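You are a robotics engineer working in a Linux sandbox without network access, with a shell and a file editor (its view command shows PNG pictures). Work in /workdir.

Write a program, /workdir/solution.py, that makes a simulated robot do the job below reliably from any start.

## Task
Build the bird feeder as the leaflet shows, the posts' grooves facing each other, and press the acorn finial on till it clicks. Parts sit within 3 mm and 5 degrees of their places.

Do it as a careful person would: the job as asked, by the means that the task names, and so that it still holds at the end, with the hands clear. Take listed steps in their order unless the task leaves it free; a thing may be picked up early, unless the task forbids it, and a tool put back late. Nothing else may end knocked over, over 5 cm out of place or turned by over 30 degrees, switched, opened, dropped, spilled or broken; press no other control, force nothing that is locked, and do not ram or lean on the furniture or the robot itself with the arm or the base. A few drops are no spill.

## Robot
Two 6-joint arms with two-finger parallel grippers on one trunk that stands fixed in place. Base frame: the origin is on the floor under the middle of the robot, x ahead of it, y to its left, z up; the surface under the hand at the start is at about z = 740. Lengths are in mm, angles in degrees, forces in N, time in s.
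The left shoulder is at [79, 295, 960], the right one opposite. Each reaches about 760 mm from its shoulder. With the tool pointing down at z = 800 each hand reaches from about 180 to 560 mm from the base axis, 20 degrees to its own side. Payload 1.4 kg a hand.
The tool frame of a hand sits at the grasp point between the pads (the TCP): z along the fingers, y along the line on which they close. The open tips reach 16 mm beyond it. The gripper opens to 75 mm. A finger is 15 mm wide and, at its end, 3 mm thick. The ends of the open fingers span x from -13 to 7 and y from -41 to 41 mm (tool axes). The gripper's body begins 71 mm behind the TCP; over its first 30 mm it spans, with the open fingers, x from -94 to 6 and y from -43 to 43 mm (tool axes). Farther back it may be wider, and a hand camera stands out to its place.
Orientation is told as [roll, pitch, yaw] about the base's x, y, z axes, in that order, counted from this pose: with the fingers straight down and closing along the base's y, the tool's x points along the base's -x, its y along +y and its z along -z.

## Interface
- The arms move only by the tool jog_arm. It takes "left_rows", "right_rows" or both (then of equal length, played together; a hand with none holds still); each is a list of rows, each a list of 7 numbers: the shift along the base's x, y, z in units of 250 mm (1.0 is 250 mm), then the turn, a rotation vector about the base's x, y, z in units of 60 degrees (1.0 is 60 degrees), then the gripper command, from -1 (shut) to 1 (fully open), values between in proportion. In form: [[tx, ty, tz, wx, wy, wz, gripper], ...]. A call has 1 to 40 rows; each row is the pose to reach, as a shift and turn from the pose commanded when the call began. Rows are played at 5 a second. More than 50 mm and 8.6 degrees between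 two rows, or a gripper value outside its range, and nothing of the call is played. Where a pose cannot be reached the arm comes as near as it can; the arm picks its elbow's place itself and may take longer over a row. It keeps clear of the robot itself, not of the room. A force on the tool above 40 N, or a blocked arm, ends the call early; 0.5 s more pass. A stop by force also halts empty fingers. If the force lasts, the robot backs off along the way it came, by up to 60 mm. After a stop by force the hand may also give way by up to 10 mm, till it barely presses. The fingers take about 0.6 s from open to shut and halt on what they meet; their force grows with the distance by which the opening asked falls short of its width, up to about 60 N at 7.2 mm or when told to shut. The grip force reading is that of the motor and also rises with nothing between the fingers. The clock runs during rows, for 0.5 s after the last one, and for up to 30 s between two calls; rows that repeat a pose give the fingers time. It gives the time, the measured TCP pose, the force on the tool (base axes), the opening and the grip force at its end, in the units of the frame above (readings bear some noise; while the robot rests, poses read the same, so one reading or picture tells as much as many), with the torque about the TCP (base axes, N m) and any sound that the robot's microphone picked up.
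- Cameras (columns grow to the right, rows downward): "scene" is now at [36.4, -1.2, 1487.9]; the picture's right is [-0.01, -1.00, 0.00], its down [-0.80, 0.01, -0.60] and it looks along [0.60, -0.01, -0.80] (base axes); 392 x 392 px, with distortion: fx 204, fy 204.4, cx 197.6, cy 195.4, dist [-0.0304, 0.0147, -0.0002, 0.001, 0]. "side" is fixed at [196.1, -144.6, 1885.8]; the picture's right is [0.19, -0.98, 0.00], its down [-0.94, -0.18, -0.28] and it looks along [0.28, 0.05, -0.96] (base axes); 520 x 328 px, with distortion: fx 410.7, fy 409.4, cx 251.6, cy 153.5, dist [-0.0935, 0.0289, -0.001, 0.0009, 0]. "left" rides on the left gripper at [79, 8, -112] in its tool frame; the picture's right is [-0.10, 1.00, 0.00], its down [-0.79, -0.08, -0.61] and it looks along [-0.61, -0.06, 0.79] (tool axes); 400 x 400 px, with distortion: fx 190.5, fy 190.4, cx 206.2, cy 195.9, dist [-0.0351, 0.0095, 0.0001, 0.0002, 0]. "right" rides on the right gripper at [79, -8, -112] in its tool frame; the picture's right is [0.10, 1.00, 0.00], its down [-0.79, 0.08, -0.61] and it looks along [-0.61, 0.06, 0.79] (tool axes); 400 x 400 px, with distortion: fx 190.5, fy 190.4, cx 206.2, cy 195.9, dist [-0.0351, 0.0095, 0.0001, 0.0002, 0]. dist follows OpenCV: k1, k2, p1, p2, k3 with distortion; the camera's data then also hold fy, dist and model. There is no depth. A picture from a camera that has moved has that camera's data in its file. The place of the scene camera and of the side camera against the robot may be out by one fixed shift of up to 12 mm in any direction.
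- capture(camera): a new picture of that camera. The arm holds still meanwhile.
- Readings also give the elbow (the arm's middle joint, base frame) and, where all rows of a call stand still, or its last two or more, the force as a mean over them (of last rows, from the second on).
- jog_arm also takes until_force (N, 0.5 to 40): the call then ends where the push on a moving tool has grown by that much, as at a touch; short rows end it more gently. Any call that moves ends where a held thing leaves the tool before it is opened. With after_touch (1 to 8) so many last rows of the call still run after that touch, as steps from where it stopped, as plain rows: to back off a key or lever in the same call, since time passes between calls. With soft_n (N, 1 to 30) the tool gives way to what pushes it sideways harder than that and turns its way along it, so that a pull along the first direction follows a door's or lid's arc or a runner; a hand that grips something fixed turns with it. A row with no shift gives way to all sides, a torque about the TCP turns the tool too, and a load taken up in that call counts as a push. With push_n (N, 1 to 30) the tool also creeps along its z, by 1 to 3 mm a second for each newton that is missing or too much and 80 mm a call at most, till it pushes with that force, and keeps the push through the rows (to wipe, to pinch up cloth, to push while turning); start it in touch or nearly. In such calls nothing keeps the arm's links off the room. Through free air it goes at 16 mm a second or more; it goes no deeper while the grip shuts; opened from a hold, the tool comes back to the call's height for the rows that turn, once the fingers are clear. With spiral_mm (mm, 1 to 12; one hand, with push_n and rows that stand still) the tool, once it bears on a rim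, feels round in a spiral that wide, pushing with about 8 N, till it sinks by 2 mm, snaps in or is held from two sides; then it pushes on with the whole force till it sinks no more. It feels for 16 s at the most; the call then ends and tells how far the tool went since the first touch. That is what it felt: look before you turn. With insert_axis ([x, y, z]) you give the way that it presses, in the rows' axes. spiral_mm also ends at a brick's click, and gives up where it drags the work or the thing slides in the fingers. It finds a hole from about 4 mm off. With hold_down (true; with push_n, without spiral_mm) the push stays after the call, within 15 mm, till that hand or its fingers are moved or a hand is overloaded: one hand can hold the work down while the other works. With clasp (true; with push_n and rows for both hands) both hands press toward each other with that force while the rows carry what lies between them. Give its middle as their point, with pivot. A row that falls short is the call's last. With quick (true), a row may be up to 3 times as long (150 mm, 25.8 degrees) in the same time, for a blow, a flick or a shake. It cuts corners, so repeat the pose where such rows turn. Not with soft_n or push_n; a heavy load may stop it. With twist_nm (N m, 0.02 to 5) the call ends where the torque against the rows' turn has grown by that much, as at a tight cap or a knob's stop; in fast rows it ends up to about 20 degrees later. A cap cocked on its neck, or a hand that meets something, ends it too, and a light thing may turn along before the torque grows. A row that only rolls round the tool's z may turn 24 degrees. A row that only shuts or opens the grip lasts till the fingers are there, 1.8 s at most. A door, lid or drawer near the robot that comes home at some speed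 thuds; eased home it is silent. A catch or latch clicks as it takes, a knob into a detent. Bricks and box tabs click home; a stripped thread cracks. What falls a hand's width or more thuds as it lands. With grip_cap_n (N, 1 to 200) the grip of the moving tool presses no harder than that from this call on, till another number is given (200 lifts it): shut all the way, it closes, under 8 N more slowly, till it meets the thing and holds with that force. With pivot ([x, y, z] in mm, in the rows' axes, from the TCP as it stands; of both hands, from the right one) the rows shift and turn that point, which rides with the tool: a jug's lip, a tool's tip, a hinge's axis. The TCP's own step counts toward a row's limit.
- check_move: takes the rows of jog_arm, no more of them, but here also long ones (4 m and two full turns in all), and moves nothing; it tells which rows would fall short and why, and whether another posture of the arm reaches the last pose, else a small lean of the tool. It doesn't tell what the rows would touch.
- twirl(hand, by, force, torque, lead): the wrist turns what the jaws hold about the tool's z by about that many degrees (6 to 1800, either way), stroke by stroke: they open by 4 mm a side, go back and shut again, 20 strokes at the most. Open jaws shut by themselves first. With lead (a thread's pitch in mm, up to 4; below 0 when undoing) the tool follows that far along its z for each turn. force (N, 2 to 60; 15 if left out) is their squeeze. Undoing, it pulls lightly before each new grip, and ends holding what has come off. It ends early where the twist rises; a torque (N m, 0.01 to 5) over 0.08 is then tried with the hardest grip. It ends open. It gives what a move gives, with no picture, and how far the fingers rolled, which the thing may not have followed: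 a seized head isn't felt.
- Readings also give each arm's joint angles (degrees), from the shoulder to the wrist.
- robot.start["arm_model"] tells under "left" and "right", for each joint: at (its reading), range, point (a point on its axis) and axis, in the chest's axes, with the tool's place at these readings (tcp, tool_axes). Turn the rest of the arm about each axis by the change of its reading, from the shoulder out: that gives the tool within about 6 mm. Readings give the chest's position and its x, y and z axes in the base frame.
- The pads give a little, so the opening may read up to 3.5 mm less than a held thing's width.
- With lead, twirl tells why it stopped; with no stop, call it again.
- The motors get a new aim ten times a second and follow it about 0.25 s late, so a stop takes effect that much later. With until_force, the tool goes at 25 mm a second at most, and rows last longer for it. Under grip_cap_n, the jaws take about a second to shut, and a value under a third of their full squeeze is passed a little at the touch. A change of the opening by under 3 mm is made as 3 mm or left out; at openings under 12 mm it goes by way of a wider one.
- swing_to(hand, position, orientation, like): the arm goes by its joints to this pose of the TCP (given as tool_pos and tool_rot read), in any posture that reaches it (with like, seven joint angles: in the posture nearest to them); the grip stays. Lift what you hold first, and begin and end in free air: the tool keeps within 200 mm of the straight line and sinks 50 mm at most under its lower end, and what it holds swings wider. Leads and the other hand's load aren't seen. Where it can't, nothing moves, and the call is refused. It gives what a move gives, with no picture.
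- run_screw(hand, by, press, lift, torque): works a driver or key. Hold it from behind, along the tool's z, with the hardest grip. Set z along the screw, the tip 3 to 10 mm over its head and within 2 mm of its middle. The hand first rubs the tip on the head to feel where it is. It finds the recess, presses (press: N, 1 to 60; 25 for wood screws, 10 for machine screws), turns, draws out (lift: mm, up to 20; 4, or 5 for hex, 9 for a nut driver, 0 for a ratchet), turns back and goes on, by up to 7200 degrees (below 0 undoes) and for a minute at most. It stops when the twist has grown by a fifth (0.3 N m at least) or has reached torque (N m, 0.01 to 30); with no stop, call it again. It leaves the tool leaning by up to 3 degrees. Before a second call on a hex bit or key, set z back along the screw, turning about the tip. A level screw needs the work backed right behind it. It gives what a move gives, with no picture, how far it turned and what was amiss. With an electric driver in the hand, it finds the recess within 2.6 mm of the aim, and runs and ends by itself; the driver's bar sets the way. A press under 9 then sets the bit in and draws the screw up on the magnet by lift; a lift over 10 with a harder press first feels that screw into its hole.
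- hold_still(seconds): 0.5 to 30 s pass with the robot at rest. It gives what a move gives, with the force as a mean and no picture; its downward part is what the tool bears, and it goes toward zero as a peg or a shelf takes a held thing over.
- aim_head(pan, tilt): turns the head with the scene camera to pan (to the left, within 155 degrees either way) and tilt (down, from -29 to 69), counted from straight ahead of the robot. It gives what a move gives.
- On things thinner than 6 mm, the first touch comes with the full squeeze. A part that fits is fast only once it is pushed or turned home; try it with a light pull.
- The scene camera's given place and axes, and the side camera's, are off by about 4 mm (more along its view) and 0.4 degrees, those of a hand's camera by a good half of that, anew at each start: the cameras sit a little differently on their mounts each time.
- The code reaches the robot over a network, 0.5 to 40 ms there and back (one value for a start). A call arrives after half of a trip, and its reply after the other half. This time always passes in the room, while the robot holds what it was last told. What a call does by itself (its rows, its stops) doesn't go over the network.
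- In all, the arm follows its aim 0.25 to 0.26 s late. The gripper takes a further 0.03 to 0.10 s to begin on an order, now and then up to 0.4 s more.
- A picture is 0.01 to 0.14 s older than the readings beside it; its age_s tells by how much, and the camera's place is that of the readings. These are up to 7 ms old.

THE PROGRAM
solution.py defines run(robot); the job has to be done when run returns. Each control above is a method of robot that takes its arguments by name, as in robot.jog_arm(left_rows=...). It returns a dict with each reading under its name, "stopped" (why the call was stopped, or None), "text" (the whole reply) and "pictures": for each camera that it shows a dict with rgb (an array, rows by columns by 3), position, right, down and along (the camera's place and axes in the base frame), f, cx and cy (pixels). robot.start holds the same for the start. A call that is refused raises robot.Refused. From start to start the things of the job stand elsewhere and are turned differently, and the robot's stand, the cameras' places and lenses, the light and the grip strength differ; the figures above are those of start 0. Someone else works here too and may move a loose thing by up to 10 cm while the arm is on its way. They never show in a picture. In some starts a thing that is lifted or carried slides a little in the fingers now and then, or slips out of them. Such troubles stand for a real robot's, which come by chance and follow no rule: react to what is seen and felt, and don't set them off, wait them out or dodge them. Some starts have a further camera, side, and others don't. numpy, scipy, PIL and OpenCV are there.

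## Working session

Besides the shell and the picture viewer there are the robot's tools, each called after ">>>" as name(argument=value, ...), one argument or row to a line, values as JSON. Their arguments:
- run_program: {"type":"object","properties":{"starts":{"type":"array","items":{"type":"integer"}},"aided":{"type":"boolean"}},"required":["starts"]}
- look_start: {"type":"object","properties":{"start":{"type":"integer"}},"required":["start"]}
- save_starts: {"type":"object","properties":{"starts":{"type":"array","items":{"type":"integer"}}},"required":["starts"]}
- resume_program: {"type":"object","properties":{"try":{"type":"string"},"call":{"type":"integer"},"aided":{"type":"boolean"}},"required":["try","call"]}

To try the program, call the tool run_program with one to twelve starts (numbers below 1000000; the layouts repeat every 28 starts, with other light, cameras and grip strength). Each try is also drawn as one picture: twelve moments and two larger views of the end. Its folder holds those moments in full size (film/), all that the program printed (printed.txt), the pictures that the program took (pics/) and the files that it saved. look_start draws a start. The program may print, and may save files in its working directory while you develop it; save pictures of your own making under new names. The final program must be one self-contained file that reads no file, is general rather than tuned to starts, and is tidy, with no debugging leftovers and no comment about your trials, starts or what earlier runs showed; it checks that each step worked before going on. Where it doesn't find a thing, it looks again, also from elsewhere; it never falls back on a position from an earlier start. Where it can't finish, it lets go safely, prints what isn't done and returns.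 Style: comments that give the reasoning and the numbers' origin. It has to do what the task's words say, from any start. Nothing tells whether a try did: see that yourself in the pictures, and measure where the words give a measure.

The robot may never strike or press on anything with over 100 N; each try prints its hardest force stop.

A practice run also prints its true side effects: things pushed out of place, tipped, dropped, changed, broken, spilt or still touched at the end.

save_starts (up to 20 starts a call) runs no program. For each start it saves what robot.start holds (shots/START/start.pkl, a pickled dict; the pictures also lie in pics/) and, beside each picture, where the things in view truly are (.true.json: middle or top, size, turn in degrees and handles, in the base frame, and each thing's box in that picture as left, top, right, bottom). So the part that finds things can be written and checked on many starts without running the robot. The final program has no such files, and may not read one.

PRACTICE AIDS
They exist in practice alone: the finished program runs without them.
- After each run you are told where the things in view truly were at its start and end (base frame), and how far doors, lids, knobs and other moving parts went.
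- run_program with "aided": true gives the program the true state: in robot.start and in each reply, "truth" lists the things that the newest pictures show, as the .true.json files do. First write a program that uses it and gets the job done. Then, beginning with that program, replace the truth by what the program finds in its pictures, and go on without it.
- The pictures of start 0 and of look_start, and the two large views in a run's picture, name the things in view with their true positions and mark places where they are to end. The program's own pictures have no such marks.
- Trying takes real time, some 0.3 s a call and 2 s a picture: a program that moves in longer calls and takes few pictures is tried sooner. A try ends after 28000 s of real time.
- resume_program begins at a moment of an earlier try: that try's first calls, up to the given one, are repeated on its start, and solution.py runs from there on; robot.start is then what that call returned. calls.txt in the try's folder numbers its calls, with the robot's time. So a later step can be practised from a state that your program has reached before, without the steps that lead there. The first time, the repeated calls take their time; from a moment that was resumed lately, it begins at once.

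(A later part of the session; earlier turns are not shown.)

```bash
cd /workdir && cat src/10_geometry.py src/20_shapes.py
```

```text
import functools
import itertools
import math

import cv2
import numpy as np
from scipy.spatial import ConvexHull

# ---------------------------------------------------------------------------
# Geometry. Poses are 4 x 4 matrices; lengths in mm, angles in degrees.
# ---------------------------------------------------------------------------

RAD = math.pi / 180
UP = np.array([0.0, 0.0, 1.0])
CORNERS = ((1, 1), (-1, 1), (-1, -1), (1, -1))


def shift(x=0.0, y=0.0, z=0.0):
    M = np.eye(4)
    M[:3, 3] = x, y, z
    return M


def turn(axis, angle):
    i, j = {"x": (1, 2), "y": (2, 0), "z": (0, 1)}[axis]
    M = np.eye(4)
    M[i, i] = M[j, j] = math.cos(angle * RAD)
    M[j, i] = math.sin(angle * RAD)
    M[i, j] = -M[j, i]
    return M


def inverse(M):
    N = np.eye(4)
    N[:3, :3] = M[:3, :3].T
    N[:3, 3] = -M[:3, 3] @ M[:3, :3]
    return N


def carry(M, points):
    return np.asarray(points) @ M[:3, :3].T + M[:3, 3]


def nudge(step, pivot=(0.0, 0.0, 0.0)):
    """The pose change that turns by step[3:] about pivot and shifts by step[:3]."""
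    M = np.eye(4)
    M[:3, :3] = cv2.Rodrigues(np.asarray(step[3:], float) * RAD)[0]
    M[:3, 3] = step[:3] + (pivot - M[:3, :3] @ pivot)
    return M


def rotation_vector(M):
    R = M[:3, :3]
    axis = np.array([R[2, 1] - R[1, 2], R[0, 2] - R[2, 0], R[1, 0] - R[0, 1]]) / 2
    sine, cosine = np.linalg.norm(axis), (np.trace(R) - 1) / 2
    if sine < 1e-6:
        return axis / RAD if cosine > 0 else cv2.Rodrigues(R.copy())[0].ravel() / RAD
    return axis / sine * math.atan2(sine, cosine) / RAD


def difference(A, B):
    """Shift and rotation vector, in the outer frame's axes, that take B to A."""
    return np.concatenate([A[:3, 3] - B[:3, 3], rotation_vector(A @ inverse(B))])


def blend(A, B, share):
    return nudge(difference(B, A) * share, A[:3, 3]) @ A


def angle_between(u, v):
    return math.acos(np.clip(u @ v / np.linalg.norm(u) / np.linalg.norm(v), -1, 1)) / RAD


def heading(M):
    return math.atan2(M[1, 0], M[0, 0]) / RAD


def cross_matrix(v):
    return np.array([[0, -v[2], v[1]], [v[2], 0, -v[0]], [-v[1], v[0], 0]])


def twists(frame):
    """Twists about the world's origin for unit shifts along, and turns about, a frame's axes."""
    out = np.zeros((6, 6))
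    out[:3, :3] = out[3:, 3:] = frame[:3, :3]
    out[:3, 3:] = cross_matrix(frame[:3, 3]) @ frame[:3, :3] * RAD
    return out


# ---------------------------------------------------------------------------
# Arm kinematics. Lengths and ranges are those of robot.start["arm_model"];
# signs are chosen so that one set of formulas serves both arms.
# ---------------------------------------------------------------------------

TOOL_DOWN = np.diag([-1.0, 1.0, -1.0, 1.0])
WRIST_TO_TCP = np.array([44.0, 0.0, 166.3])
UPPER_ARM, FOREARM, FOREARM_BEND, WRIST_LINK = 264.0, math.hypot(245, 60), math.atan2(60, 245), 74.0
# The elbow is straight at 13.8 degrees and is kept from it, as it would flip there.
JOINT_LOW = np.array([-140.0, -88.0, 18.0, -88.0, -88.0, -118.0])
JOINT_HIGH = np.array([140.0, 118.0, 175.0, 88.0, 88.0, 118.0])


def from_roll_pitch_yaw(position, angles):
    return shift(*position) @ turn("z", angles[2]) @ turn("y", angles[1]) @ turn("x", angles[0]) @ TOOL_DOWN


def chain(side, q):
    """Points on the six joint axes, their directions, and the tool's pose."""
    waist = shift(60, 300 * side, 960) @ turn("z", q[0])
    upper = waist @ shift(20) @ turn("y", q[1])
    fore = upper @ shift(z=UPPER_ARM) @ turn("y", q[2] - 90)
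    link = fore @ shift(245, 0, 60) @ turn("y", q[3] - 90)
    wrist = link @ shift(z=-WRIST_LINK) @ turn("x", q[4])
    tool = wrist @ turn("z", q[5]) @ TOOL_DOWN @ shift(*WRIST_TO_TCP)
    points = np.array([M[:3, 3] for M in (waist, upper, fore, link, wrist, wrist)])
    axes = np.array([UP, upper[:3, 1], fore[:3, 1], link[:3, 1], wrist[:3, 0], wrist[:3, 2]])
    return points, axes, tool


def jacobian(side, q, point):
    """Shift of a point that rides with the tool, and the tool's turn, per degree of each joint."""
    points, axes, _ = chain(side, q)
    return np.vstack([np.cross(axes, point - points).T * RAD, axes.T])


def joint_angles(side, tool):
    """Closed-form inverse of chain(), elbow up; None beyond the arm's length."""
    x, y, z = tool[:3, 3] - tool[:3, :3] @ WRIST_TO_TCP - (60, 300 * side, 960)
    yaw = math.atan2(y, x) / RAD
    M = turn("z", -yaw) @ tool @ TOOL_DOWN
    pitch = math.atan2(M[0, 2], M[2, 2])
    out = math.hypot(x, y) - 20 + WRIST_LINK * math.sin(pitch)
    up = z + WRIST_LINK * math.cos(pitch)
    cosine = (out ** 2 + up ** 2 - UPPER_ARM ** 2 - FOREARM ** 2) / (2 * UPPER_ARM * FOREARM)
    if abs(cosine) > 1:
        return None
    bend = math.acos(cosine)
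    shoulder = math.atan2(out, up) - math.atan2(FOREARM * math.sin(bend), UPPER_ARM + FOREARM * cosine)
    elbow = bend + FOREARM_BEND
    rest = (shoulder, elbow, pitch + math.pi - shoulder - elbow,
            math.asin(max(-1.0, min(1.0, -M[1, 2]))), math.atan2(M[1, 0], M[1, 1]))
    return np.array([yaw] + [a / RAD for a in rest])


def own_weight_torques(side, q):
    """Torques (N m) of the arm's weight about its joints; rough masses do, they only shape the sag."""
    points, axes, tool = chain(side, q)
    masses = ((1.5, (points[1] + points[2]) / 2), (1.0, (points[2] + points[3]) / 2),
              (0.45, (points[3] + points[4]) / 2), (1.2, carry(tool, (-40, 0, -105))))
    torques = np.zeros(6)
    for link, (mass, centre) in zip((2, 3, 4, 6), masses):
        lever = centre - points[:link]
        torques[:link] += mass * 0.00981 * (lever[:, 0] * axes[:link, 1] - lever[:, 1] * axes[:link, 0])
    return torques


def joint_room(q):
    """Degrees from the nearest joint limit."""
    return min((q - JOINT_LOW).min(), (JOINT_HIGH - q).min())


# ---------------------------------------------------------------------------
# Shapes. Each is a union of convex solids (for sight lines and clearances)
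# with the edges that a camera sees of it. The origin is the middle of the
# underside. Sizes were measured by fitting these edges to close-up pictures.
# ---------------------------------------------------------------------------

MOST_FACES = 14


def square(half, z, half_y=None, at=(0, 0)):
    return np.array([(at[0] + half * i, at[1] + (half_y or half) * j, z) for i, j in CORNERS], float)


def circle(radius, z, count, at=(0, 0)):
    angles = np.arange(count) * 2 * math.pi / count
    return np.stack([at[0] + radius * np.cos(angles), at[1] + radius * np.sin(angles), np.full(count, z)], 1)


class Shape:
    def __init__(self, colour):
        self.colour = colour
        self.lines = np.zeros((0, 2, 3))
        self.lathes = []
        self.planes = np.zeros((0, MOST_FACES, 4))
        self.hulls, self.colours = [], []

    def solid(self, points, colour=None):
        faces = np.unique(ConvexHull(points).equations.round(4), axis=0)
        padded = np.tile([0.0, 0.0, 0.0, -1e4], (1, MOST_FACES, 1))
        padded[0, :len(faces)] = faces
        self.planes = np.concatenate([self.planes, padded])
        self.hulls.append(np.array(points, float))
        self.colours.append(colour or self.colour)
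        self.corners = np.concatenate(self.hulls)
        self.centre = (self.corners.min(0) + self.corners.max(0)) / 2
        self.radius = np.linalg.norm(self.corners - self.centre, axis=1).max()
        return self

    def box(self, half, low, high, half_y=None, at=(0, 0)):
        return self.solid(np.vstack([square(half, low, half_y, at), square(half, high, half_y, at)]))

    def fence(self, inner, outer, low, high):
        """Four bars round a square opening."""
        middle, half = (inner + outer) / 2, (outer - inner) / 2
        for sign in (1, -1):
            self.box(half, low, high, outer, (sign * middle, 0)).box(outer, low, high, half, (0, sign * middle))
        return self.wires(square(outer, low), square(outer, high)).wires(square(inner, low), square(inner, high))

    def loop(self, points):
        self.lines = np.concatenate([self.lines, np.stack([np.roll(points, 1, 0), points], 1)])
        return self

    def wires(self, lower, upper):
        self.lines = np.concatenate([self.lines, np.stack([lower, upper], 1)])
        self.loop(lower).loop(upper)
        self.lines = self.lines[np.sort(np.unique(self.lines, axis=0, return_index=True)[1])]
        return self

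    def prism(self, lower, upper, colour=None):
        return self.wires(lower, upper).solid(np.vstack([lower, upper]), colour)

    def lathe(self, profile, creases=(), colour=None):
        """A turned body from (radius, height) pairs; creases are the pairs that show as a line."""
        self.lathes.append((np.array([(0, profile[0][1]), *profile, (0, profile[-1][1])], float), creases))
        for lower, upper in zip(profile, profile[1:]):
            self.solid(np.vstack([circle(*lower, 12), circle(*upper, 12)]), colour)
        return self

    def edges(self, eye):
        """End points of the lines, with the outlines that turned bodies show to this eye."""
        found = [self.lines]
        away, bearing = math.hypot(eye[0], eye[1]) + 1e-6, math.atan2(eye[1], eye[0])
        count = 20
        between = (np.arange(count) + 0.5) * 2 * math.pi / count
        for profile, creases in self.lathes:
            outward, upward = np.diff(profile[:, 1]), -np.diff(profile[:, 0])
            above = upward * (eye[2] - profile[:-1, 1])
            for k in np.flatnonzero(outward):
                cosine = (profile[k, 0] - above[k] / outward[k]) / away
                if abs(cosine) < 1:
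                    found.append([[(r * math.cos(a), r * math.sin(a), z) for r, z in profile[k:k + 2]]
                                  for a in (bearing + math.acos(cosine), bearing - math.acos(cosine))])
            facing = outward[:, None] * (away * np.cos(between - bearing) - profile[:-1, :1]) + above[:, None] > 0
            for k in range(1, len(profile) - 1):
                ring = circle(profile[k, 0] / math.cos(math.pi / count) ** 0.67, profile[k, 1], count)
                shown = (facing[k - 1] != facing[k]) | (facing[k] & (k - 1 in creases))
                found.append(np.stack([ring, np.roll(ring, -1, 0)], 1)[shown])
        return np.concatenate(found)

    def heights(self, points):
        """Height of each point over each face of each solid."""
        flat = self.planes.reshape(-1, 4)
        return (points @ flat[:, :3].T + flat[:, 3]).reshape(len(points), -1, MOST_FACES)

    def entries(self, eye, points, swell=0.0):
        """Share of the way from the eye to each point at which it enters each solid (inf: never)."""
        start, end = self.heights(eye[None]) - swell, self.heights(points) - swell
        with np.errstate(divide="ignore", invalid="ignore"):
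            crossing = start / (start - end)
        enter = np.where(start > 0, np.where(end > 0, 2.0, crossing), 0.0).max(2)
        leave = np.where((start <= 0) & (end > 0), crossing, 1.0).min(2)
        return np.where(enter < leave, enter, np.inf)

    def skin(self):
        """Points along the solids' edges, the closer together the smaller the shape."""
        points, spacing = [self.corners], 4 + self.radius / 12
        for hull in self.hulls:
            lower, upper = np.split(hull, 2)
            for a, b in ((lower, upper), (lower, np.roll(lower, 1, 0)), (upper, np.roll(upper, 1, 0))):
                count = int(np.linalg.norm(a - b, axis=1).max() / spacing) + 1
                points += [a + (b - a) * k / count for k in range(1, count)]
        points = np.concatenate(points)
        return points[np.unique((points / (spacing / 3)).round(), axis=0, return_index=True)[1]]


TABLE = 740.0           # height of the table, from the task
FLOOR = 24.0            # top of the base's floor
SOCKET = 50.0           # the sockets lie this far from the base's middle, both ways
TENON = 16.0            # length of a post's tenon
POST_BODY = 100.0       # from the tenon's shoulder to the pin's foot
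FRAME_THICK = 12.0
ROOF_PLUG = 8.0         # the part of the roof that sinks into the frame
ROOF_BLOCK = (47.0, 66.0)
ROOF_PIN_TOP = 94.0
CUPOLA_HIGH = 18.0
PANEL_HALF, PANEL_HIGH = 42.3, 98.0
RACK_SLOTS = (-90.0, -30.0, 30.0, 90.0)


def make_shapes():
    base = Shape("oak").box(90, 0, FLOOR).fence(82, 90, 0, 32).loop(square(82, FLOOR))
    base.lathe([(5, FLOOR), (5, 34.5), (3.7, 36)], creases=(0,))
    for i, j in CORNERS:
        base.loop(square(7.4, FLOOR, at=(i * SOCKET, j * SOCKET)))

    # The grooves are on the post's +x and +y faces.
    top = TENON + POST_BODY
    section = [(12, 12), (2.6, 12), (2.6, 7), (-2.6, 7), (-2.6, 12), (-12, 12), (-12, -12), (12, -12),
               (12, -2.6), (7, -2.6), (7, 2.6), (12, 2.6)]
    post = Shape("cedar").box(12, TENON, top).wires(*(np.array([(x, y, z) for x, y in section]) for z in (TENON, top)))
    post.prism(square(7, 0), square(7, TENON)).lathe([(4, top), (4, 125.5), (2.8, 127)])

    frame = Shape("cedar").fence(38, 63, 0, FRAME_THICK)
    for i, j in CORNERS:
        frame.loop(circle(4.8, FRAME_THICK, 12, (i * SOCKET, j * SOCKET)))

    low, high = ROOF_BLOCK
    roof = Shape("green").prism(square(80, ROOF_PLUG), square(80, 14)).prism(square(80, 14), square(19, low))
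    roof.prism(square(19, low), square(19, high), "pale").box(37, 0, ROOF_PLUG)
    roof.lathe([(4, high), (4, 92.5), (2.8, ROOF_PIN_TOP)], creases=(0,), colour="cedar")

    slab = square(PANEL_HALF, 0, 2), square(PANEL_HALF, PANEL_HIGH, 2)
    return {
        "base": base, "post": post, "frame": frame, "roof": roof,
        "wall": Shape("pale").prism(*slab),
        "pane": Shape("glass").prism(*slab),
        "cone": Shape("pale").lathe([(24, 0), (24, 14), (4, 36)], creases=(0, 1)),
        "cupola": Shape("green").lathe([(28, 0), (28, 9), (6, CUPOLA_HIGH)], creases=(0, 1))
                                .loop(circle(4.4, CUPOLA_HIGH, 12)),
        "acorn": Shape("red").lathe([(11, 0), (11, 10), (8.4, 13), (12, 20), (11.3, 26), (2, 36)], creases=(0,)),
        "post rack": Shape("pale").prism(square(120, 0, 30), square(120, 26, 30)),
        "panel rack": Shape("pale").prism(square(120, 0, 55), square(120, 28, 55)),
        "leaflet": Shape("paper").prism(square(96, 0, 210), square(1, 265, 210, (38, 0))),
    }


SHAPES = make_shapes()


def make_finger(sign):
    """One finger in the tool's axes with its pad at y = 0, as the other hand's camera shows it."""
    # Per height z: the rear edge's x, and the thickness at the front and at the rear.
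    cuts = ((16, -5, 3, 3), (0, -21, 7, 11), (-22, -44, 13, 22), (-55, -90, 22, 46))
    rings = [np.array([(7, 0, z), (7, sign * front, z), (x, sign * rear, z), (x, 0, z)], float)
             for z, x, front, rear in cuts]
    finger = Shape("dark")
    for lower, upper in zip(rings, rings[1:]):
        finger.solid(np.vstack([lower, upper]))
    return finger


FINGERS = {sign: make_finger(sign) for sign in (1, -1)}
GRIPPER_BODY = Shape("dark").box(52, -88, -50, 52, (-44, 0)).box(29, -170, -88, 29, (-44, 0))
HAND_CAMERA = Shape("dark").box(17, -138, -102, 22, (84, 0)).box(42, -130, -110, 10, (26, 0))


class Cluster:
    """Posed shapes and balls, merged for quick clearance checks."""

    def __init__(self, members, balls=()):
        hulls = [carry(pose, hull) for shape, pose in members for hull in shape.hulls]
        self.planes = np.concatenate([shape.planes @ inverse(pose) for shape, pose in members])
        self.low, self.high = np.array([hull.min(0) for hull in hulls]), np.array([hull.max(0) for hull in hulls])
        self.skin = np.concatenate([carry(pose, shape.skin) for shape, pose in members])
        self.balls = np.reshape(balls, (-1, 4))

    def distance(self, points, limit, radii=0.0):
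        """Least distance of the points (or balls) from the solids; limit if it is more than that."""
        radii = np.broadcast_to(radii, len(points))
        reach = (limit + radii)[:, None]
        inside = np.flatnonzero(((points + reach > self.low.min(0)) & (points - reach < self.high.max(0))).all(1))
        if not len(inside):
            return limit
        upper, lower = (points + reach)[inside], (points - reach)[inside]
        solids = np.flatnonzero(((upper.max(0) > self.low) & (lower.min(0) < self.high)).all(1))
        i, j = np.nonzero(((upper[:, None] > self.low[solids]) & (lower[:, None] < self.high[solids])).all(2))
        if not len(i):
            return limit
        planes, i = self.planes[solids[j]], inside[i]
        heights = np.einsum("nfk,nk->nf", planes[..., :3], points[i]) + planes[..., 3]
        return min(limit, (heights.max(1) - radii[i]).min())

    def gap(self, other, pose, limit):
        """Clearance from another cluster that stands at this pose in this one's frame."""
        back = inverse(pose)
        gap = min(self.distance(carry(pose, other.skin), limit), other.distance(carry(back, self.skin), limit))
        return other.distance(carry(back, self.balls[:, :3]), gap, self.balls[:, 3]) if len(self.balls) else gap
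```

```bash
cd /workdir && cat src/30_picture.py src/40_estimate.py
```

```text
# ---------------------------------------------------------------------------
# Pictures: colours, and the fit of a shape's edges to the edges seen.
# ---------------------------------------------------------------------------

# Colours as (log red/green, log blue/green) from neutral grey. Shade and blur move a colour
# toward grey, so each is a ray: its usual value, the weakest and strongest share of that,
# and the angle by which it may stray.
COLOURS = {
    "table": ((-0.13, 0.16), 0.4, 2.5, 40),
    "green": ((-0.21, -0.23), 0.35, 2.0, 32),
    "pale": ((0.135, -0.27), 0.3, 1.6, 17),
    "oak": ((0.26, -0.48), 0.55, 2.0, 12),
    "cedar": ((0.45, -0.37), 0.35, 2.0, 13),
    "red": ((0.69, -0.10), 0.35, 2.0, 19),
}
PAINTS = [*COLOURS, "glass", "paper"]
GAMMA = 2.0  # of the cameras; with it the fitted sizes come out as round numbers
STEP = 0.25  # px between the points at which a line across an edge is read


def soft(x):
    return np.clip(0.5 + x, 0, 1)


class Picture:
    def __init__(self, shot, grey=None):
        self.reported = shift(*shot["position"])
        u, _, vt = np.linalg.svd(np.array([shot["right"], shot["down"], shot["along"]]).T)
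        self.reported[:3, :3] = u @ vt
        self.focal = np.array([shot["f"], shot.get("fy", shot["f"])])
        self.centre = np.array([shot["cx"], shot["cy"]])
        self.distortion = np.array(shot.get("dist", np.zeros(5)), float)
        rgb = np.asarray(shot["rgb"], np.float32)[..., :3]
        self.size = np.array(rgb.shape[1::-1])
        # Blur spreads light, not its gamma-coded value: only in linear light is an edge where it seems.
        self.light = (rgb / 255) ** GAMMA
        smooth = cv2.GaussianBlur(rgb, (0, 0), 0.7) + 4
        self.bright = smooth.mean(2)
        chroma = np.log(smooth[..., ::2] / smooth[..., 1:2])
        # The blue table is the white balance; a picture with little of it keeps the camera's last one.
        blue = (chroma[..., 1] - chroma[..., 0] > 0.14) & (chroma[..., 1] > 0.03) & (self.bright > 45)
        if blue.mean() > (0.01 if grey is None else 0.2):
            grey = np.median(chroma[blue], 0) - COLOURS["table"][0]
        self.grey = grey
        self.chroma = (chroma - (0 if grey is None else grey)).astype(np.float32)
        self.matches = {}

    def match(self, colour):
        """How well each pixel fits the colour, from 0 to 1."""
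        if colour not in self.matches:
            red, blue = self.chroma[..., 0], self.chroma[..., 1]
            if colour == "glass":    # a pane takes red out of whatever lies behind it
                fit = soft((0.09 - red) / 0.08) * (1 - self.match("table"))
            elif colour == "paper":
                fit = soft((0.13 - np.hypot(red - 0.015, blue + 0.04)) / 0.05) * soft((self.bright - 110) / 30)
            else:
                (u, v), weakest, strongest, stray = COLOURS[colour]
                along, across = (red * u + blue * v) / (u * u + v * v), (red * v - blue * u) / (u * u + v * v)
                fit = (soft((along - weakest) / 0.25) * soft((strongest - along) / 0.4)
                       * soft((stray - np.abs(np.arctan2(across, along)) / RAD) / (0.6 * stray)))
            self.matches[colour] = fit.astype(np.float32)
        return self.matches[colour]

    def project(self, points):
        """Pixels of points that are given in the camera's frame."""
        depth = np.maximum(points[..., 2], 1.0)
        x, y = points[..., 0] / depth, points[..., 1] / depth
        k1, k2, p1, p2, k3 = self.distortion
        r = np.minimum(x * x + y * y, 3.0)
        gain = 1 + r * (k1 + r * (k2 + r * k3))
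        return np.stack([x * gain + 2 * p1 * x * y + p2 * (r + 2 * x * x),
                         y * gain + 2 * p2 * x * y + p1 * (r + 2 * y * y)], -1) * self.focal + self.centre

    def rays(self, pixels):
        plain = (np.asarray(pixels, float).reshape(-1, 1, 2) - self.centre) / self.focal
        flat = cv2.undistortPoints(plain, np.eye(3), self.distortion).reshape(-1, 2)
        return np.column_stack([flat, np.ones(len(flat))])

    def contains(self, pixels, border=3):
        return ((pixels > border) & (pixels < self.size - 1 - border)).all(-1)

    @staticmethod
    def read(image, pixels, method=cv2.INTER_LINEAR):
        return cv2.remap(image, pixels.astype(np.float32), None, method, borderMode=cv2.BORDER_REPLICATE)


def unhidden(eye, points, bodies, balls=None):
    """Which points the eye sees past the bodies, given as (shape, pose, swell), and past the balls."""
    seen = np.ones(len(points), bool)
    ways = points - eye
    lengths = np.maximum((ways * ways).sum(1), 1e-9)

    def passes(centre, radius):
        nearest = np.clip(ways @ (centre - eye) / lengths, 0, 1)[:, None] * ways + eye
        return seen & (((nearest - centre) ** 2).sum(1) < radius ** 2)

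    for shape, pose, swell in bodies:
        near = np.flatnonzero(passes(carry(pose, shape.centre), shape.radius + max(swell, 0)))
        if len(near):
            back = inverse(pose)
            seen[near] = np.isinf(shape.entries(carry(back, eye), carry(back, points[near]), swell).min(1))
    for ball in () if balls is None else balls:
        seen &= ~passes(ball[:3], ball[3])
    return seen


class Outline:
    """Points on the visible edges of some rigidly joined shapes, as one picture should show them."""

    def __init__(self, picture, camera, members, others, balls=None, spacing=3.0):
        self.picture, self.camera = picture, camera
        eye, to_camera = camera[:3, 3], inverse(camera)
        # A shape's own edges lie on its skin, so it hides only what is a little under that.
        bodies = [(shape, pose, -0.35) for shape, pose in members] + others
        columns, self.expected = [], 0.0
        for shape, pose in members:
            ends = carry(pose, shape.edges(carry(inverse(pose), eye)))
            ends = ends[carry(to_camera, ends)[..., 2].min(1) > 15]
            pixels = picture.project(carry(to_camera, ends))
            length = np.linalg.norm(pixels[:, 1] - pixels[:, 0], axis=1)
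            count = np.clip(np.round(length / spacing), 1, 40).astype(int) * (length > 0.3)
            edge = np.repeat(np.arange(len(ends)), count)
            share = (np.arange(len(edge)) - np.repeat(np.cumsum(count) - count, count) + 0.5) / count[edge]
            way = ends[edge, 1] - ends[edge, 0]
            points = ends[edge, 0] + way * share[:, None]
            keep = picture.contains(picture.project(carry(to_camera, points))) & (points[:, 2] > TABLE - 2)
            keep[keep] = unhidden(eye, points[keep], bodies, balls)
            points, way, edge = points[keep], way[keep], edge[keep]
            if not len(points):
                continue
            pixels = picture.project(carry(to_camera, points))
            along = picture.project(carry(to_camera, points + way * 0.01)) - pixels
            normal = along[:, ::-1] * (-1, 1) / np.linalg.norm(along, axis=1)[:, None]
            # Which colour of this shape, if any, lies just to either side of the edge.
            sides = []
            for sign in (-1, 1):
                far = carry(inverse(pose) @ camera, picture.rays(pixels + sign * 0.6 * normal) * 3000)
                entries = shape.entries(carry(inverse(pose), eye), far)
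                sides.append(np.where(np.isinf(entries.min(1)), "", np.array(shape.colours)[entries.argmin(1)]))
            stands_for = np.minimum(length[edge] / count[edge], 6.0)
            columns.append((points, pixels, normal, np.stack(sides, 1), stands_for, np.bincount(edge)[edge]))
        self.length = 0.0
        if columns:
            self.points, self.pixels, self.normal, self.sides, self.span, self.fellows = (
                np.concatenate(column) for column in zip(*columns))
            self.length = self.span.sum()
            local = carry(to_camera, self.points)
            self.scale = picture.focal[0] / local[:, 2]
            slant = -(self.normal * local[:, :2]).sum(1) / local[:, 2]
            self.pull = np.column_stack([self.normal, slant]) * self.scale[:, None] @ camera[:3, :3].T

    def slopes(self, pivot):
        """Pixels that each edge point moves across its edge per mm and degree of a nudge about pivot."""
        return np.hstack([self.pull, np.cross(self.points - pivot, self.pull) * RAD])

    def scan(self, reach, step):
        """Across each edge point: offsets, edge strength, and the own colour's fit on either side."""
        gap = max(1, round(1.0 / step))
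        count = int(reach / step) + 2 * gap
        offsets = np.arange(-count, count + 1) * step
        across = self.pixels[:, None] + self.normal[:, None] * offsets[None, :, None]
        along = (self.normal[:, ::-1] * (1, -1))[:, None] * np.minimum(self.span / 3, 1.2)[:, None, None]
        light = sum(Picture.read(self.picture.light, across + k * along, cv2.INTER_CUBIC) for k in (-1, 0, 1)) / 3
        change = np.linalg.norm(light[:, 3 * gap:-gap] - light[:, gap:-3 * gap], axis=2)
        level = np.linalg.norm(light[:, 3 * gap:-gap] + light[:, gap:-3 * gap], axis=2) / 2
        own = np.where(self.sides[:, 0] != "", self.sides[:, 0], self.sides[:, 1])
        fits = np.zeros((2,) + change.shape, np.float32)
        for side, window in enumerate((slice(0, -4 * gap), slice(4 * gap, None))):
            wanted = np.where(self.sides[:, side] != "", self.sides[:, side], own)
            for colour in set(wanted) - {""}:
                rows = wanted == colour
                fits[side, rows] = Picture.read(self.picture.match(colour), across[rows][:, window])
        inside = (self.sides != "").T[:, :, None]
        return offsets[2 * gap:-2 * gap], change, change / (level + 0.03), (fits * inside).max(0), (fits * ~inside).max(0)

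    def likeness(self, reach):
        """Table of how much each offset looks like this edge, for searching."""
        offsets, _, contrast, inner, outer = self.scan(reach, 1.0)
        rim = (self.sides == "").any(1)[:, None]
        table = np.minimum(contrast / 0.45, 1) * (0.25 + 0.75 * inner) * 0.6 + rim * (inner - outer) * 0.5 + inner * 0.15
        return offsets, (table * self.span[:, None]).astype(np.float32)

    def nearest_edges(self, reach):
        """Offset of the best edge near each point, its error in px (inf: none), and the colour's fit."""
        offsets, change, contrast, inner, _ = self.scan(reach.max() + 0.5, STEP)
        peak = np.zeros(change.shape, bool)
        peak[:, 1:-1] = (change[:, 1:-1] > change[:, :-2]) & (change[:, 1:-1] >= change[:, 2:])
        worth = peak * np.minimum(contrast, 0.7) * (0.3 + 0.7 * inner) * np.exp(-1.2 * (offsets / reach[:, None]) ** 2)
        worth[np.abs(offsets) > reach[:, None] + 0.3] = 0
        rows, best = np.arange(len(change)), np.clip(worth.argmax(1), 1, len(offsets) - 2)
        before, at, after = (change[rows, best + k] for k in (-1, 0, 1))
        offset = offsets[best] + STEP * np.clip((before - after) / (2 * (before - 2 * at + after) - 1e-9), -1, 1)
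        strength = contrast[rows, best]
        error = np.where((worth[rows, best] > 0) & (strength > 0.1), np.hypot(0.18, 0.07 / (strength + 1e-3)), np.inf)
        return offset, error, inner[:, len(offsets) // 2]


class Sighting:
    """Result of fitting shapes to a picture: a nudge about pivot, and what the edges say about it."""

    def __init__(self, picture, camera, members, others, balls, pivot, spread, rng):
        self.step, self.length = np.zeros(6), 0.0
        self.edge_share = self.colour_share = self.score = self.surprise = 0.0

        def outline(spacing):
            moved = nudge(self.step, pivot)
            return Outline(picture, camera, [(shape, moved @ pose) for shape, pose in members], others, balls, spacing)

        values, vectors = np.linalg.eigh(spread)
        root = vectors * np.sqrt(np.maximum(values, 1e-10))
        prior = np.linalg.inv(root @ root.T)
        seen = outline(3.0)
        self.expected = seen.length
        if seen.length < 15:
            return
        doubt = np.linalg.norm(seen.slopes(pivot) @ root, axis=1)
        if np.percentile(doubt, 80) > 0.9:
            white, width = np.zeros(6), np.eye(6) * 1.2
            for reach in (3 * doubt.max() + 2, doubt.max() + 3):
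                white, width = self.search(seen, pivot + self.step[:3], root, white, width, min(reach, 45), rng)
                self.step = root @ white
                seen = outline(3.0)
                if seen.length < 15:
                    return
        for widest in (2.5, 1.8, 1.2):
            reach = np.clip(2.5 * np.linalg.norm(seen.slopes(pivot) @ root, axis=1) + 0.8, 1.2, widest)
            offset, error, colour = seen.nearest_edges(reach)
            slopes = seen.slopes(pivot + self.step[:3])
            # Points of one edge share a bias (bevel, shade) of about 0.15 px and 0.1 mm: it must not average out.
            weight = 1 / (error ** 2 * 3 / seen.span + seen.fellows * (0.15 ** 2 + (0.1 * seen.scale) ** 2))
            change = np.zeros(6)
            for _ in range(6):
                trust = weight / (1 + ((offset - slopes @ change) / (0.45 * widest)) ** 2) ** 2
                self.information = slopes.T * trust @ slopes
                self.evidence = slopes.T @ (trust * (offset + slopes @ self.step))
                change = np.linalg.solve(self.information + prior, self.evidence) - self.step
            self.step = self.step + change
            hit = np.isfinite(error) & (np.abs(offset - slopes @ change) < 0.7)
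            self.length, self.last = seen.length, (seen, hit)
            self.edge_share = np.average(hit, weights=seen.span)
            self.colour_share = np.average(colour, weights=seen.span)
            self.score = (seen.span * (hit * (0.5 + 0.5 * colour) - 0.35)).sum()
            if widest > 1.2:
                seen = outline(3.0)
                if seen.length < 15:
                    break
        self.surprise = float(self.step @ prior @ self.step)

    @property
    def good(self):
        return self.length > 25 and self.edge_share > 0.5 and self.colour_share > 0.4 and self.surprise < 30

    def search(self, seen, pivot, root, white, width, reach, rng):
        """Cross-entropy search in the prior's whitened coordinates, on the tabled likeness."""
        offsets, table = seen.likeness(reach)
        rows = np.arange(0, len(table), len(table) // 300 + 1)
        slopes, start = seen.slopes(pivot)[rows] @ root, white
        for _ in range(4):
            tries = white + rng.standard_normal((700, 6)) @ width.T
            columns = np.clip(np.rint((tries - start) @ slopes.T - offsets[0]), 0, len(offsets) - 1).astype(int)
            score = table[rows, columns].sum(1) / seen.span[rows].sum() - 0.005 * (tries ** 2).sum(1)
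            best = tries[np.argsort(-score)[:24]]
            white = best[:8].mean(0)
            width = np.linalg.cholesky(np.cov(best.T) + 1e-3 * np.eye(6))
        return white, width * 1.5


def silhouette(picture, camera, members, zoom, border):
    """The members painted far to near, as a colour number per pixel (0: none), and the patch's corner."""
    local = np.concatenate([carry(inverse(camera) @ pose, shape.corners) for shape, pose in members])
    if local[:, 2].min() < 30:
        return None, None
    pixels = (picture.project(local) + 0.5) * zoom - 0.5
    corner = np.floor(pixels.min(0)).astype(int) - border
    patch = np.zeros(np.ceil(pixels.max(0)).astype(int)[::-1] - corner[::-1] + border + 1, np.uint8)
    fine = ((pixels - corner) * 16).round().astype(np.int32)
    counts = np.array([len(hull) for shape, _ in members for hull in shape.hulls])
    starts, colours = np.cumsum(counts) - counts, [colour for shape, _ in members for colour in shape.colours]
    for k in np.argsort(-np.linalg.norm(np.add.reduceat(local, starts), axis=1) / counts):
        outline = cv2.convexHull(fine[starts[k]:starts[k] + counts[k]])
        cv2.fillConvexPoly(patch, outline, PAINTS.index(colours[k]) + 1, shift=4)
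    return patch, corner


class Search:
    """Finds where the members' colours are, by sliding their silhouette over a picture.

    Pixels that other things have taken count as outside.
    """

    BORDER = 120

    def __init__(self, picture, camera, members, pitch, taken):
        self.picture, self.camera, self.members, self.pitch = picture, camera, members, pitch
        self.middle = np.mean([carry(pose, shape.centre) for shape, pose in members], 0)
        self.radius = max(np.linalg.norm(carry(pose, shape.centre) - self.middle) + shape.radius for shape, pose in members)
        self.colours = {colour for shape, _ in members for colour in shape.colours}
        self.main = picture.match(members[0][0].colour) * (1 - taken)
        self.layers = {colour: picture.match(colour) * (1 - 0.8 * taken) for colour in self.colours}
        self.layers["outside"] = (1 - self.main + np.maximum(picture.match("table"), taken)) / 2
        self.zoomed = {}

    def slide(self, name, zoom, mask, low, high):
        if (name, zoom) not in self.zoomed:
            layer = cv2.resize(self.layers[name], None, fx=zoom, fy=zoom,
                               interpolation=cv2.INTER_AREA if zoom < 1 else cv2.INTER_LINEAR)
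            self.zoomed[name, zoom] = np.pad(layer, self.BORDER, constant_values=0.3)
        window = self.zoomed[name, zoom][low[1]:high[1], low[0]:high[0]]
        return cv2.matchTemplate(window, mask.astype(np.float32), cv2.TM_CCORR)

    def near(self, pose):
        """The best level shift of this pose within the pitch, as (score, pose)."""
        point = carry(pose, self.middle)
        local = carry(inverse(self.camera), point)
        pixel = self.picture.project(local)
        if local[2] < 60 or not self.picture.contains(pixel, 0):
            return 0.0, pose
        scale = self.picture.focal[0] / local[2]
        (column, row), wide = pixel.astype(int), int((0.75 * self.pitch + self.radius / 2) * scale) + 2
        around = self.main[max(row - wide, 0):row + wide, max(column - wide, 0):column + wide]
        if around.sum() < 0.05 * (self.radius * scale) ** 2:
            return 0.0, pose
        zoom = 2.0 ** min(1, math.floor(math.log2(34 / (self.radius * scale))))
        reach = int(0.75 * self.pitch * scale * zoom) + 2
        patch, corner = silhouette(self.picture, self.camera, [(s, pose @ p) for s, p in self.members], zoom, 4)
        if patch is None:
            return 0.0, pose
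        low, high = corner + self.BORDER - reach, corner + self.BORDER + reach + patch.shape[::-1]
        if low.min() < 0 or (high > self.picture.size * zoom + 2 * self.BORDER - 1).any():
            return 0.0, pose
        inside = (patch > 0).astype(np.uint8)
        ring = cv2.dilate(inside, np.ones((7, 7), np.uint8)) - inside
        fits = sum(self.slide(colour, zoom, patch == PAINTS.index(colour) + 1, low, high) for colour in self.colours)
        _, score, _, at = cv2.minMaxLoc(fits / inside.sum() * self.slide("outside", zoom, ring, low, high) / ring.sum())
        ray = self.camera[:3, :3] @ self.picture.rays(pixel + (np.array(at) - reach) / zoom)[0]
        move = self.camera[:3, 3] + ray * (point[2] - self.camera[2, 3]) / min(ray[2], -1e-3) - point
        return score * (np.linalg.norm(move) < 2 * self.pitch), shift(*move) @ pose

    def ranked(self, places, attitudes):
        """All places in a few attitudes, then the best places in all of them; best first."""
        few = [attitudes[int(len(attitudes) * share)] for share in (0, 0.27, 0.62)][:len(attitudes)]
        rough = {place: max(self.near(shift(*place) @ way)[0] for way in few) for place in places}
        found = [self.near(shift(*place) @ way) for place in sorted(rough, key=rough.get)[-7:] for way in attitudes]
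        return sorted(found, key=lambda pair: -pair[0])


# ---------------------------------------------------------------------------
# The estimate: one Kalman filter over the errors of arms, cameras and parts.
# Only relative poses matter, and it keeps track of how well each is known.
# ---------------------------------------------------------------------------

STATES = 200
FREE = 1e4  # a spread that says nothing
# Degrees by which a link trails its motor; the arm's weight takes up the play of the other joints.
BACKLASH = np.array([0.13, 0.0, 0.0, 0.0, 0.06, 0.03])


class Filter:
    def __init__(self):
        self.covariance = np.zeros((STATES, STATES))
        self.nodes, self.used = [], 0

    def enrol(self, node, spread):
        slot = slice(self.used, self.used + len(spread))
        self.covariance[slot, slot] = np.diag(np.square(spread))
        self.nodes.append(node)
        self.used = slot.stop
        return slot

    def spread(self, slopes):
        return slopes @ self.covariance @ slopes.T

    def learn(self, slopes, information, evidence):
        cross = self.covariance @ slopes.T
        gain = cross @ np.linalg.inv(np.eye(len(slopes)) + information @ slopes @ cross)
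        self.covariance -= gain @ information @ cross.T
        self.covariance = (self.covariance + self.covariance.T) / 2
        change = gain @ evidence
        for node in self.nodes:
            node.absorb(change[node.slot])

    def redefine(self, slot, slopes):
        """Make these states the given combination of the present ones."""
        self.covariance[slot] = slopes @ self.covariance
        self.covariance[:, slot] = self.covariance @ slopes.T


class Node:
    """A pose that rides on a parent (None: the table). Its error is a nudge in its own axes."""

    def __init__(self, filter_, parent, local, spread):
        self.filter, self.parent, self.local = filter_, parent, local
        self.slot = filter_.enrol(self, spread)

    @property
    def pose(self):
        return self.local if self.parent is None else self.parent.pose @ self.local

    def absorb(self, change):
        self.local = self.local @ nudge(change)

    def slopes(self):
        """The node's twist per unit of each state."""
        slopes = np.zeros((6, STATES)) if self.parent is None else self.parent.slopes()
        slopes[:, self.slot] = twists(self.pose)
        return slopes

    def slopes_against(self, other, frame):
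        """The nudge of this node against the other, in a frame's axes and about its origin."""
        return np.linalg.solve(twists(frame), self.slopes() - (0 if other is None else other.slopes()))

    def doubt(self, other, frame):
        return np.sqrt(np.diag(self.filter.spread(self.slopes_against(other, frame))))

    def rides_on(self, other):
        return self.parent is other or (isinstance(self.parent, Node) and self.parent.rides_on(other))

    def hang_on(self, parent):
        """From now on move with this parent; nothing that is known gets lost."""
        pose = self.pose
        self.filter.redefine(self.slot, self.slopes_against(parent, pose))
        self.parent, self.local = parent, pose if parent is None else inverse(parent.pose) @ pose

    def put(self, parent, local, spread, frame=None):
        """Forget what was known, and start anew from this pose."""
        self.filter.redefine(self.slot, np.zeros((6, STATES)))
        self.parent, self.local = parent, local
        self.loosen(spread, frame)

    def loosen(self, spread, frame=None):
        """The node may have moved on its parent by so much along and about a frame's axes."""
        root = np.linalg.solve(twists(self.pose), twists(self.pose if frame is None else frame)) * spread
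        self.filter.covariance[self.slot, self.slot] += root @ root.T

    def pin(self, other, pose, spread, frame):
        """Contact with the other tells that the node is at this pose, to within spread along the frame's axes."""
        move = inverse(frame) @ pose @ inverse(self.pose) @ frame
        information = np.diag(1 / np.square(spread))
        self.filter.learn(self.slopes_against(other, frame), information, information @ difference(move, np.eye(4)))


class Chain:
    """The true pose of a hand from its joint readings.

    Fits to pictures show that the readings are out by an offset per joint (about 1 degree in
    the arm and 2 in the wrist), by a sag in step with each joint's load, and by one fixed shift.
    """

    def __init__(self, filter_, side, read):
        self.side, self.bias, self.read = side, np.zeros(15), read
        self.slot = filter_.enrol(self, [1.2, 1.2, 1.2, 2.5, 2.5, 2.5] + [0.0, 0.1, 0.1, 0.3, 0.3, 0.3] + [12.0] * 3)
        self.set(read)

    def set(self, motors):
        self.motors, self.read = motors, np.clip(self.read, motors - BACKLASH, motors + BACKLASH)
        self.torques = own_weight_torques(self.side, motors)
        self.absorb(0)

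    def absorb(self, change):
        self.bias = self.bias + change
        self.true = self.read + self.bias[:6] + self.bias[6:12] * self.torques
        self.pose = shift(*self.bias[12:]) @ chain(self.side, self.true)[2]

    def slopes(self):
        joints = jacobian(self.side, self.true, -self.bias[12:])
        slopes = np.zeros((6, STATES))
        slopes[:, self.slot] = np.hstack([joints, joints * self.torques, np.eye(6)[:, :3]])
        return slopes


class Thing(Node):
    def __init__(self, filter_, kind):
        super().__init__(filter_, None, np.eye(4), np.zeros(6))
        self.kind, self.found, self.fitted, self.seat, self.grooves = kind, False, False, None, np.zeros(4)

    def rename_axes(self, rotation):
        """The thing stands as it stood, but its axes turn out to be these."""
        self.local = self.local @ rotation
        self.filter.redefine(self.slot, twists(rotation).T @ np.eye(STATES)[self.slot])

    @property
    def root(self):
        return self.parent.root if isinstance(self.parent, Thing) else self

    @property
    def shape(self):
        return SHAPES[self.kind]

    @property
    def middle(self):
        return carry(self.pose, self.shape.centre)
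```

```bash
cd /workdir && cat src/50_arm.py
```

```text
# ---------------------------------------------------------------------------
# An arm: readings, clearances, paths, and moves that allow for soft joints.
# ---------------------------------------------------------------------------

ROW_UNITS = np.array([250.0] * 3 + [60.0] * 3)
FULL_OPENING = 75.0
# Measured by small steps in free air and by leaning on the table: each joint rests this many
# degrees short of its command, and gives way with this stiffness (N m per radian).
LAG = np.array([0.18, 0.72, 0.45, 0.31, 0.28, 0.24])
STIFFNESS = np.array([80.0, 80.0, 80.0, 10.0, 10.0, 10.0])
# What the offsets of Chain leave unexplained; it changes over some tens of degrees of joint travel.
SLOP = np.array([0.7, 0.7, 0.7, 0.2, 0.2, 0.2])
SLOP_TRAVEL = 25.0
LINK_RADIUS = 46.0
WEIGHTS = {"post": 0.4, "wall": 0.2, "pane": 0.3, "cone": 0.2, "frame": 0.6, "roof": 1.5, "cupola": 0.15, "acorn": 0.07}
MAST = [(0.0, 0.0, z, 75.0) for z in range(700, 1500, 100)]


class Trouble(Exception):
    """A step did not go as planned."""


class Missing(Trouble):
    """A thing is not where it should be."""

    def __init__(self, thing):
        super().__init__(f"the {thing.kind} is not where it was")
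        self.thing = thing


def read_pose(reply, name):
    return from_roll_pitch_yaw(reply[name + "_tool_pos"], reply[name + "_tool_rot"])


def hand_members(opening):
    """The hand's shapes in the tool's frame; without an opening, all but the fingers."""
    return [(GRIPPER_BODY, np.eye(4)), (HAND_CAMERA, np.eye(4))] + [
        (finger, shift(y=sign * opening / 2)) for sign, finger in FINGERS.items() if opening is not None]


def link_balls(side, q):
    points = chain(side, q)[0]
    centres = [a + (b - a) * share for a, b in zip(points[1:3], points[2:4]) for share in np.linspace(0.2, 1, 6)]
    return np.column_stack([np.array([*centres, points[4]]), np.full(13, LINK_RADIUS)])


@functools.lru_cache(maxsize=None)
def bare_hand(opening):
    return Cluster(hand_members(opening))


class Arm:
    def __init__(self, scene, name, side):
        self.scene, self.robot, self.name, self.side = scene, scene.robot, name, side
        start = self.robot.start
        self.aim = read_pose(start, name)
        self.chain = Chain(scene.filter, side, joint_angles(side, self.aim))
        self.tool = Node(scene.filter, self.chain, np.eye(4), SLOP)
        self.mount = inverse(self.aim) @ Picture(start["pictures"][name]).reported
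        self.mount[:3, 3] = 79.3, 7.8 * side, -112.2
        self.camera = Node(scene.filter, self.tool, self.mount, [2.0, 2.0, 3.0, 0.3, 0.3, 0.3])
        self.opening = self.gap = FULL_OPENING
        self.goal, self.droop = self.read, np.zeros(6)
        self.force, self.load, self.grip, self.grey = np.zeros(3), None, None, None

    @property
    def read(self):
        return self.chain.read

    @property
    def pose(self):
        return self.tool.pose

    def note(self, pose):
        """Take in a reading of the tool's pose."""
        motors = joint_angles(self.side, pose)
        if motors is not None and np.abs(motors - self.chain.motors).max() > 0.03:
            kept = math.exp(-np.linalg.norm(motors - self.chain.motors) / SLOP_TRAVEL - 0.01)
            self.chain.set(motors)
            self.scene.filter.redefine(self.tool.slot, kept * np.eye(STATES)[self.tool.slot])
            self.tool.local = blend(np.eye(4), self.tool.local, kept)
            self.tool.loosen(SLOP * math.sqrt(1 - kept ** 2))

    def solve(self, pose, room=0.0):
        """The readings at which the hand is truly at this pose; None if it is out of reach."""
        bias = self.chain.bias
        true = joint_angles(self.side, shift(*-bias[12:]) @ pose @ inverse(self.tool.local))
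        if true is None:
            return None
        read = true - bias[:6] - bias[6:12] * own_weight_torques(self.side, true - bias[:6])
        return read if joint_room(read) >= room else None

    def pose_at(self, read):
        bias = self.chain.bias
        true = read + bias[:6] + bias[6:12] * own_weight_torques(self.side, read)
        return shift(*bias[12:]) @ chain(self.side, true)[2] @ self.tool.local

    def body(self, read=None):
        """The hand's shapes and the links' balls, where they are or would be at these readings."""
        pose = self.pose if read is None else self.pose_at(read)
        balls = link_balls(self.side, self.read if read is None else read)
        balls[:, :3] += self.chain.bias[12:]
        return [(shape, pose @ local) for shape, local in hand_members(self.gap)], balls

    def clearance(self, read, moving, obstacles, limit):
        """Least distance of the moving cluster (in the tool's frame) and the links from obstacles and table."""
        pose = self.pose_at(read)
        balls = link_balls(self.side, read)
        gap = min(limit, (moving.skin @ pose[2, :3]).min() + pose[2, 3] - TABLE, balls[:, 2].min() - LINK_RADIUS - TABLE)
        gap = obstacles.distance(balls[:, :3], gap, LINK_RADIUS)
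        shoulder = np.vstack([[(65, 300 * self.side, z) for z in (860, 910, 960)], balls[:3, :3]])
        gap = moving.distance(carry(inverse(pose), shoulder), gap, LINK_RADIUS)
        apart = np.linalg.norm(balls[:, None, :3] - obstacles.balls[:, :3], axis=2) - obstacles.balls[:, 3]
        return obstacles.gap(moving, pose, min(gap, apart.min() - LINK_RADIUS))

    def laden(self):
        if self.load is None:
            return bare_hand(round(max(self.gap, self.opening)))
        return Cluster(hand_members(self.gap) + [(self.load.shape, self.load.local)])

    def route(self, goal, margin=22.0):
        """Corners of a free path in joint space, by two random trees that grow toward each other."""
        moving, obstacles = self.laden(), self.scene.obstacles(self)
        ends = [(q, self.clearance(q, moving, obstacles, margin)) for q in (self.read, goal)]

        def free(a, b):
            count = int(np.abs((b - a) * (1, 1, 0.8, 0.5, 0.4, 0.25)).sum() / 2.5) + 1
            for k in sorted(range(1, count + 1), key=lambda k: -(k & -k)):
                q = a + (b - a) * k / count
                # Near its ends a path may be as tight as they are.
                needed = min(margin, *(gap - 1.5 + 0.5 * np.abs(q - end).max() for end, gap in ends))
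                if self.clearance(q, moving, obstacles, margin) < needed:
                    return False
            return True

        def raised(q):
            poses = (shift(z=up) @ self.pose_at(q) for up in (40, 90, 150))
            return [way for way in (self.solve(pose, 1) for pose in poses) if way is not None]

        trees = [[(self.read, None)], [(goal, None)]]
        seeds = [goal, *raised(self.read), *raised(goal)]
        for attempt in range(400):
            wander = self.scene.rng.normal(0, 8 + attempt / 6, 6) + (0, -12, -5, 0, 0, 0)
            sample = seeds[attempt] if attempt < len(seeds) else np.clip(
                self.read + (goal - self.read) * self.scene.rng.random() + wander, JOINT_LOW + 2, JOINT_HIGH - 2)
            if self.pose_at(sample)[2, 3] < TABLE:
                continue
            joined = []
            for tree in trees:
                nearest = sorted(tree, key=lambda node: np.abs(node[0] - sample).sum())[:2]
                parent = next((node for node in nearest if free(node[0], sample)), None)
                if parent:
                    tree.append((sample, parent))
                    joined.append(tree[-1])
            if len(joined) == 2:
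                path = []
                for node in joined:
                    path.reverse()
                    while node:
                        path.append(node[0])
                        node = node[1]
                corners, at = [], 0
                while at < len(path) - 1:
                    at = next(k for k in range(len(path) - 1, at, -1) if k == at + 1 or free(path[at], path[k]))
                    corners.append(path[at])
                return corners
        raise Trouble(f"no free path for the {self.name} arm")

    def play(self, commands, **options):
        """Send joint commands as rows. Tells whether they ran to their end."""
        poses = [chain(self.side, np.clip(q, JOINT_LOW - 1.5, JOINT_HIGH + 1.5))[2] for q in commands]
        return self.play_poses(poses, **options)

    def play_poses(self, poses, **options):
        steps, last = [], self.aim
        for pose in poses:
            change = difference(pose, last)
            count = int(max(np.linalg.norm(change[:3]) / 48, np.linalg.norm(change[3:]) / 8.2)) + 1
            steps += [blend(last, pose, k / count) for k in range(1, count + 1)]
            last = pose
        while steps:
            rows = []
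            for pose in steps[:40]:
                change = difference(pose, self.aim)
                if np.linalg.norm(change[3:]) > 165:
                    break
                rows.append([*(change / ROW_UNITS).tolist(), float(2 * self.opening / FULL_OPENING - 1)])
            self.aim, steps = steps[len(rows) - 1], steps[len(rows):]
            reply = self.robot.jog_arm(**{self.name + "_rows": rows}, **options)
            self.scene.take(reply)
            if reply["stopped"] or "out of reach" in reply["text"]:
                # The robot then takes the pose that it has got to as its command.
                self.aim, self.goal = read_pose(reply, self.name), self.read
                self.droop, steps = np.zeros(6), None
            if self.load and self.opening == 0 and self.gap < self.grip.width / 2 - 1:
                raise Missing(self.load)
        return steps is not None

    def follow(self, path, gives=None):
        """Go through these readings, each joint led by its lag, and by what it is to give under a force."""
        commands, last, turned, way = [], self.read, self.read, np.zeros(6)
        for k, q in enumerate(path):
            moving = np.abs(q - last) > 0.04
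            turned = np.where(moving & (np.sign(q - last) != way), last, turned)
            way, last = np.where(moving, np.sign(q - last), way), np.where(moving, q, last)
            commands.append(q + way * (LAG + BACKLASH) + self.droop + self.sag(q) + (0 if gives is None else gives[k]))
        # The play in a joint is taken up from where it last turned round.
        self.goal, self.way, self.chain.read, self.command = path[-1], way, turned, commands[-1]
        done = self.play(commands + commands[-1:])
        self.chain.set(self.chain.motors)
        return done

    def give(self, read, force, point):
        """Degrees by which the joints must be commanded past these readings, to exert a force at a point of the tool."""
        levers = jacobian(self.side, read, carry(chain(self.side, read)[2], point))[:3]
        return levers.T @ force / 1000 / RAD / STIFFNESS / RAD

    def sag(self, read):
        if self.load is None:
            return 0.0
        return self.give(read, WEIGHTS[self.load.kind] * UP, carry(self.load.local, self.load.shape.centre))

    def stroke(self, legs, point=(0, 0, 0)):
        """Go through legs of (pose, force that the point is to exert there, rows)."""
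        path, gives, start, pushed = [], [], self.pose, np.zeros(3)
        for pose, force, count in legs:
            for share in np.arange(1, count + 1) / count:
                path.append(self.solve(blend(start @ shift(*point), pose @ shift(*point), share) @ inverse(shift(*point)), -1))
                if path[-1] is None:
                    raise Trouble(f"the {self.name} arm cannot reach")
                gives.append(self.give(path[-1], pushed + (force - pushed) * share, point))
            start, pushed = pose, force
        return self.follow(path, gives)

    def travel(self, goal):
        """Go to these readings through free air."""
        for _ in range(3):
            path, last = [], self.read
            for corner in self.route(goal):
                # Rows of 7 degrees and 40 mm at most, eased at both ends so that corners are not cut.
                swing = np.linalg.norm(jacobian(self.side, last, self.pose_at(last)[:3, 3])[:3] @ (corner - last))
                count = int(max(np.abs(corner - last).max() / 6.5, swing / 40)) + 1
                shares = np.interp(np.arange(1, count + 3), [0, 2, count, count + 2], [0, 1, count - 1, count]) / count \
                    if count > 2 else np.arange(1, count + 2) / (count + 1)
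                path += [last + (corner - last) * share for share in shares]
                last = corner
            if self.follow(path):
                self.learn_droop()
                return
        raise Trouble(f"the {self.name} arm is held up")

    def learn_droop(self):
        """After a move in free air: an error beyond the joints' scatter is sag, and will come again."""
        error = self.goal - self.read
        self.droop = np.clip(self.droop + error * (0.15 + 0.6 * np.minimum(np.abs(error) / LAG / 2.5, 1) ** 2), -5, 5)

    def line(self, pose, pace=12.0):
        """Move straight to a pose, by pace mm a row."""
        change = difference(pose, self.pose)
        return self.stroke([(pose, np.zeros(3), int(max(np.linalg.norm(change[:3]) / pace, np.linalg.norm(change[3:]) / 4)) + 1)])

    def miss(self, pose, point):
        """Shift of a point on the tool, and turn, that would bring the hand to this pose."""
        return difference(pose @ shift(*point), self.pose @ shift(*point))

    def settle(self, pose, point, within):
        """Move to a pose in free air, and again until the point is within so many mm of its place."""
        for _ in range(4):
            if not self.line(pose):
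                raise Trouble(f"the {self.name} hand met something")
            self.learn_droop()
            if np.linalg.norm(self.miss(pose, point)[:3]) < within:
                break

    def set_opening(self, opening):
        """Move the fingers, with the arm at ease where it is."""
        self.opening = min(opening, FULL_OPENING)
        self.follow([self.read] * 4)
```

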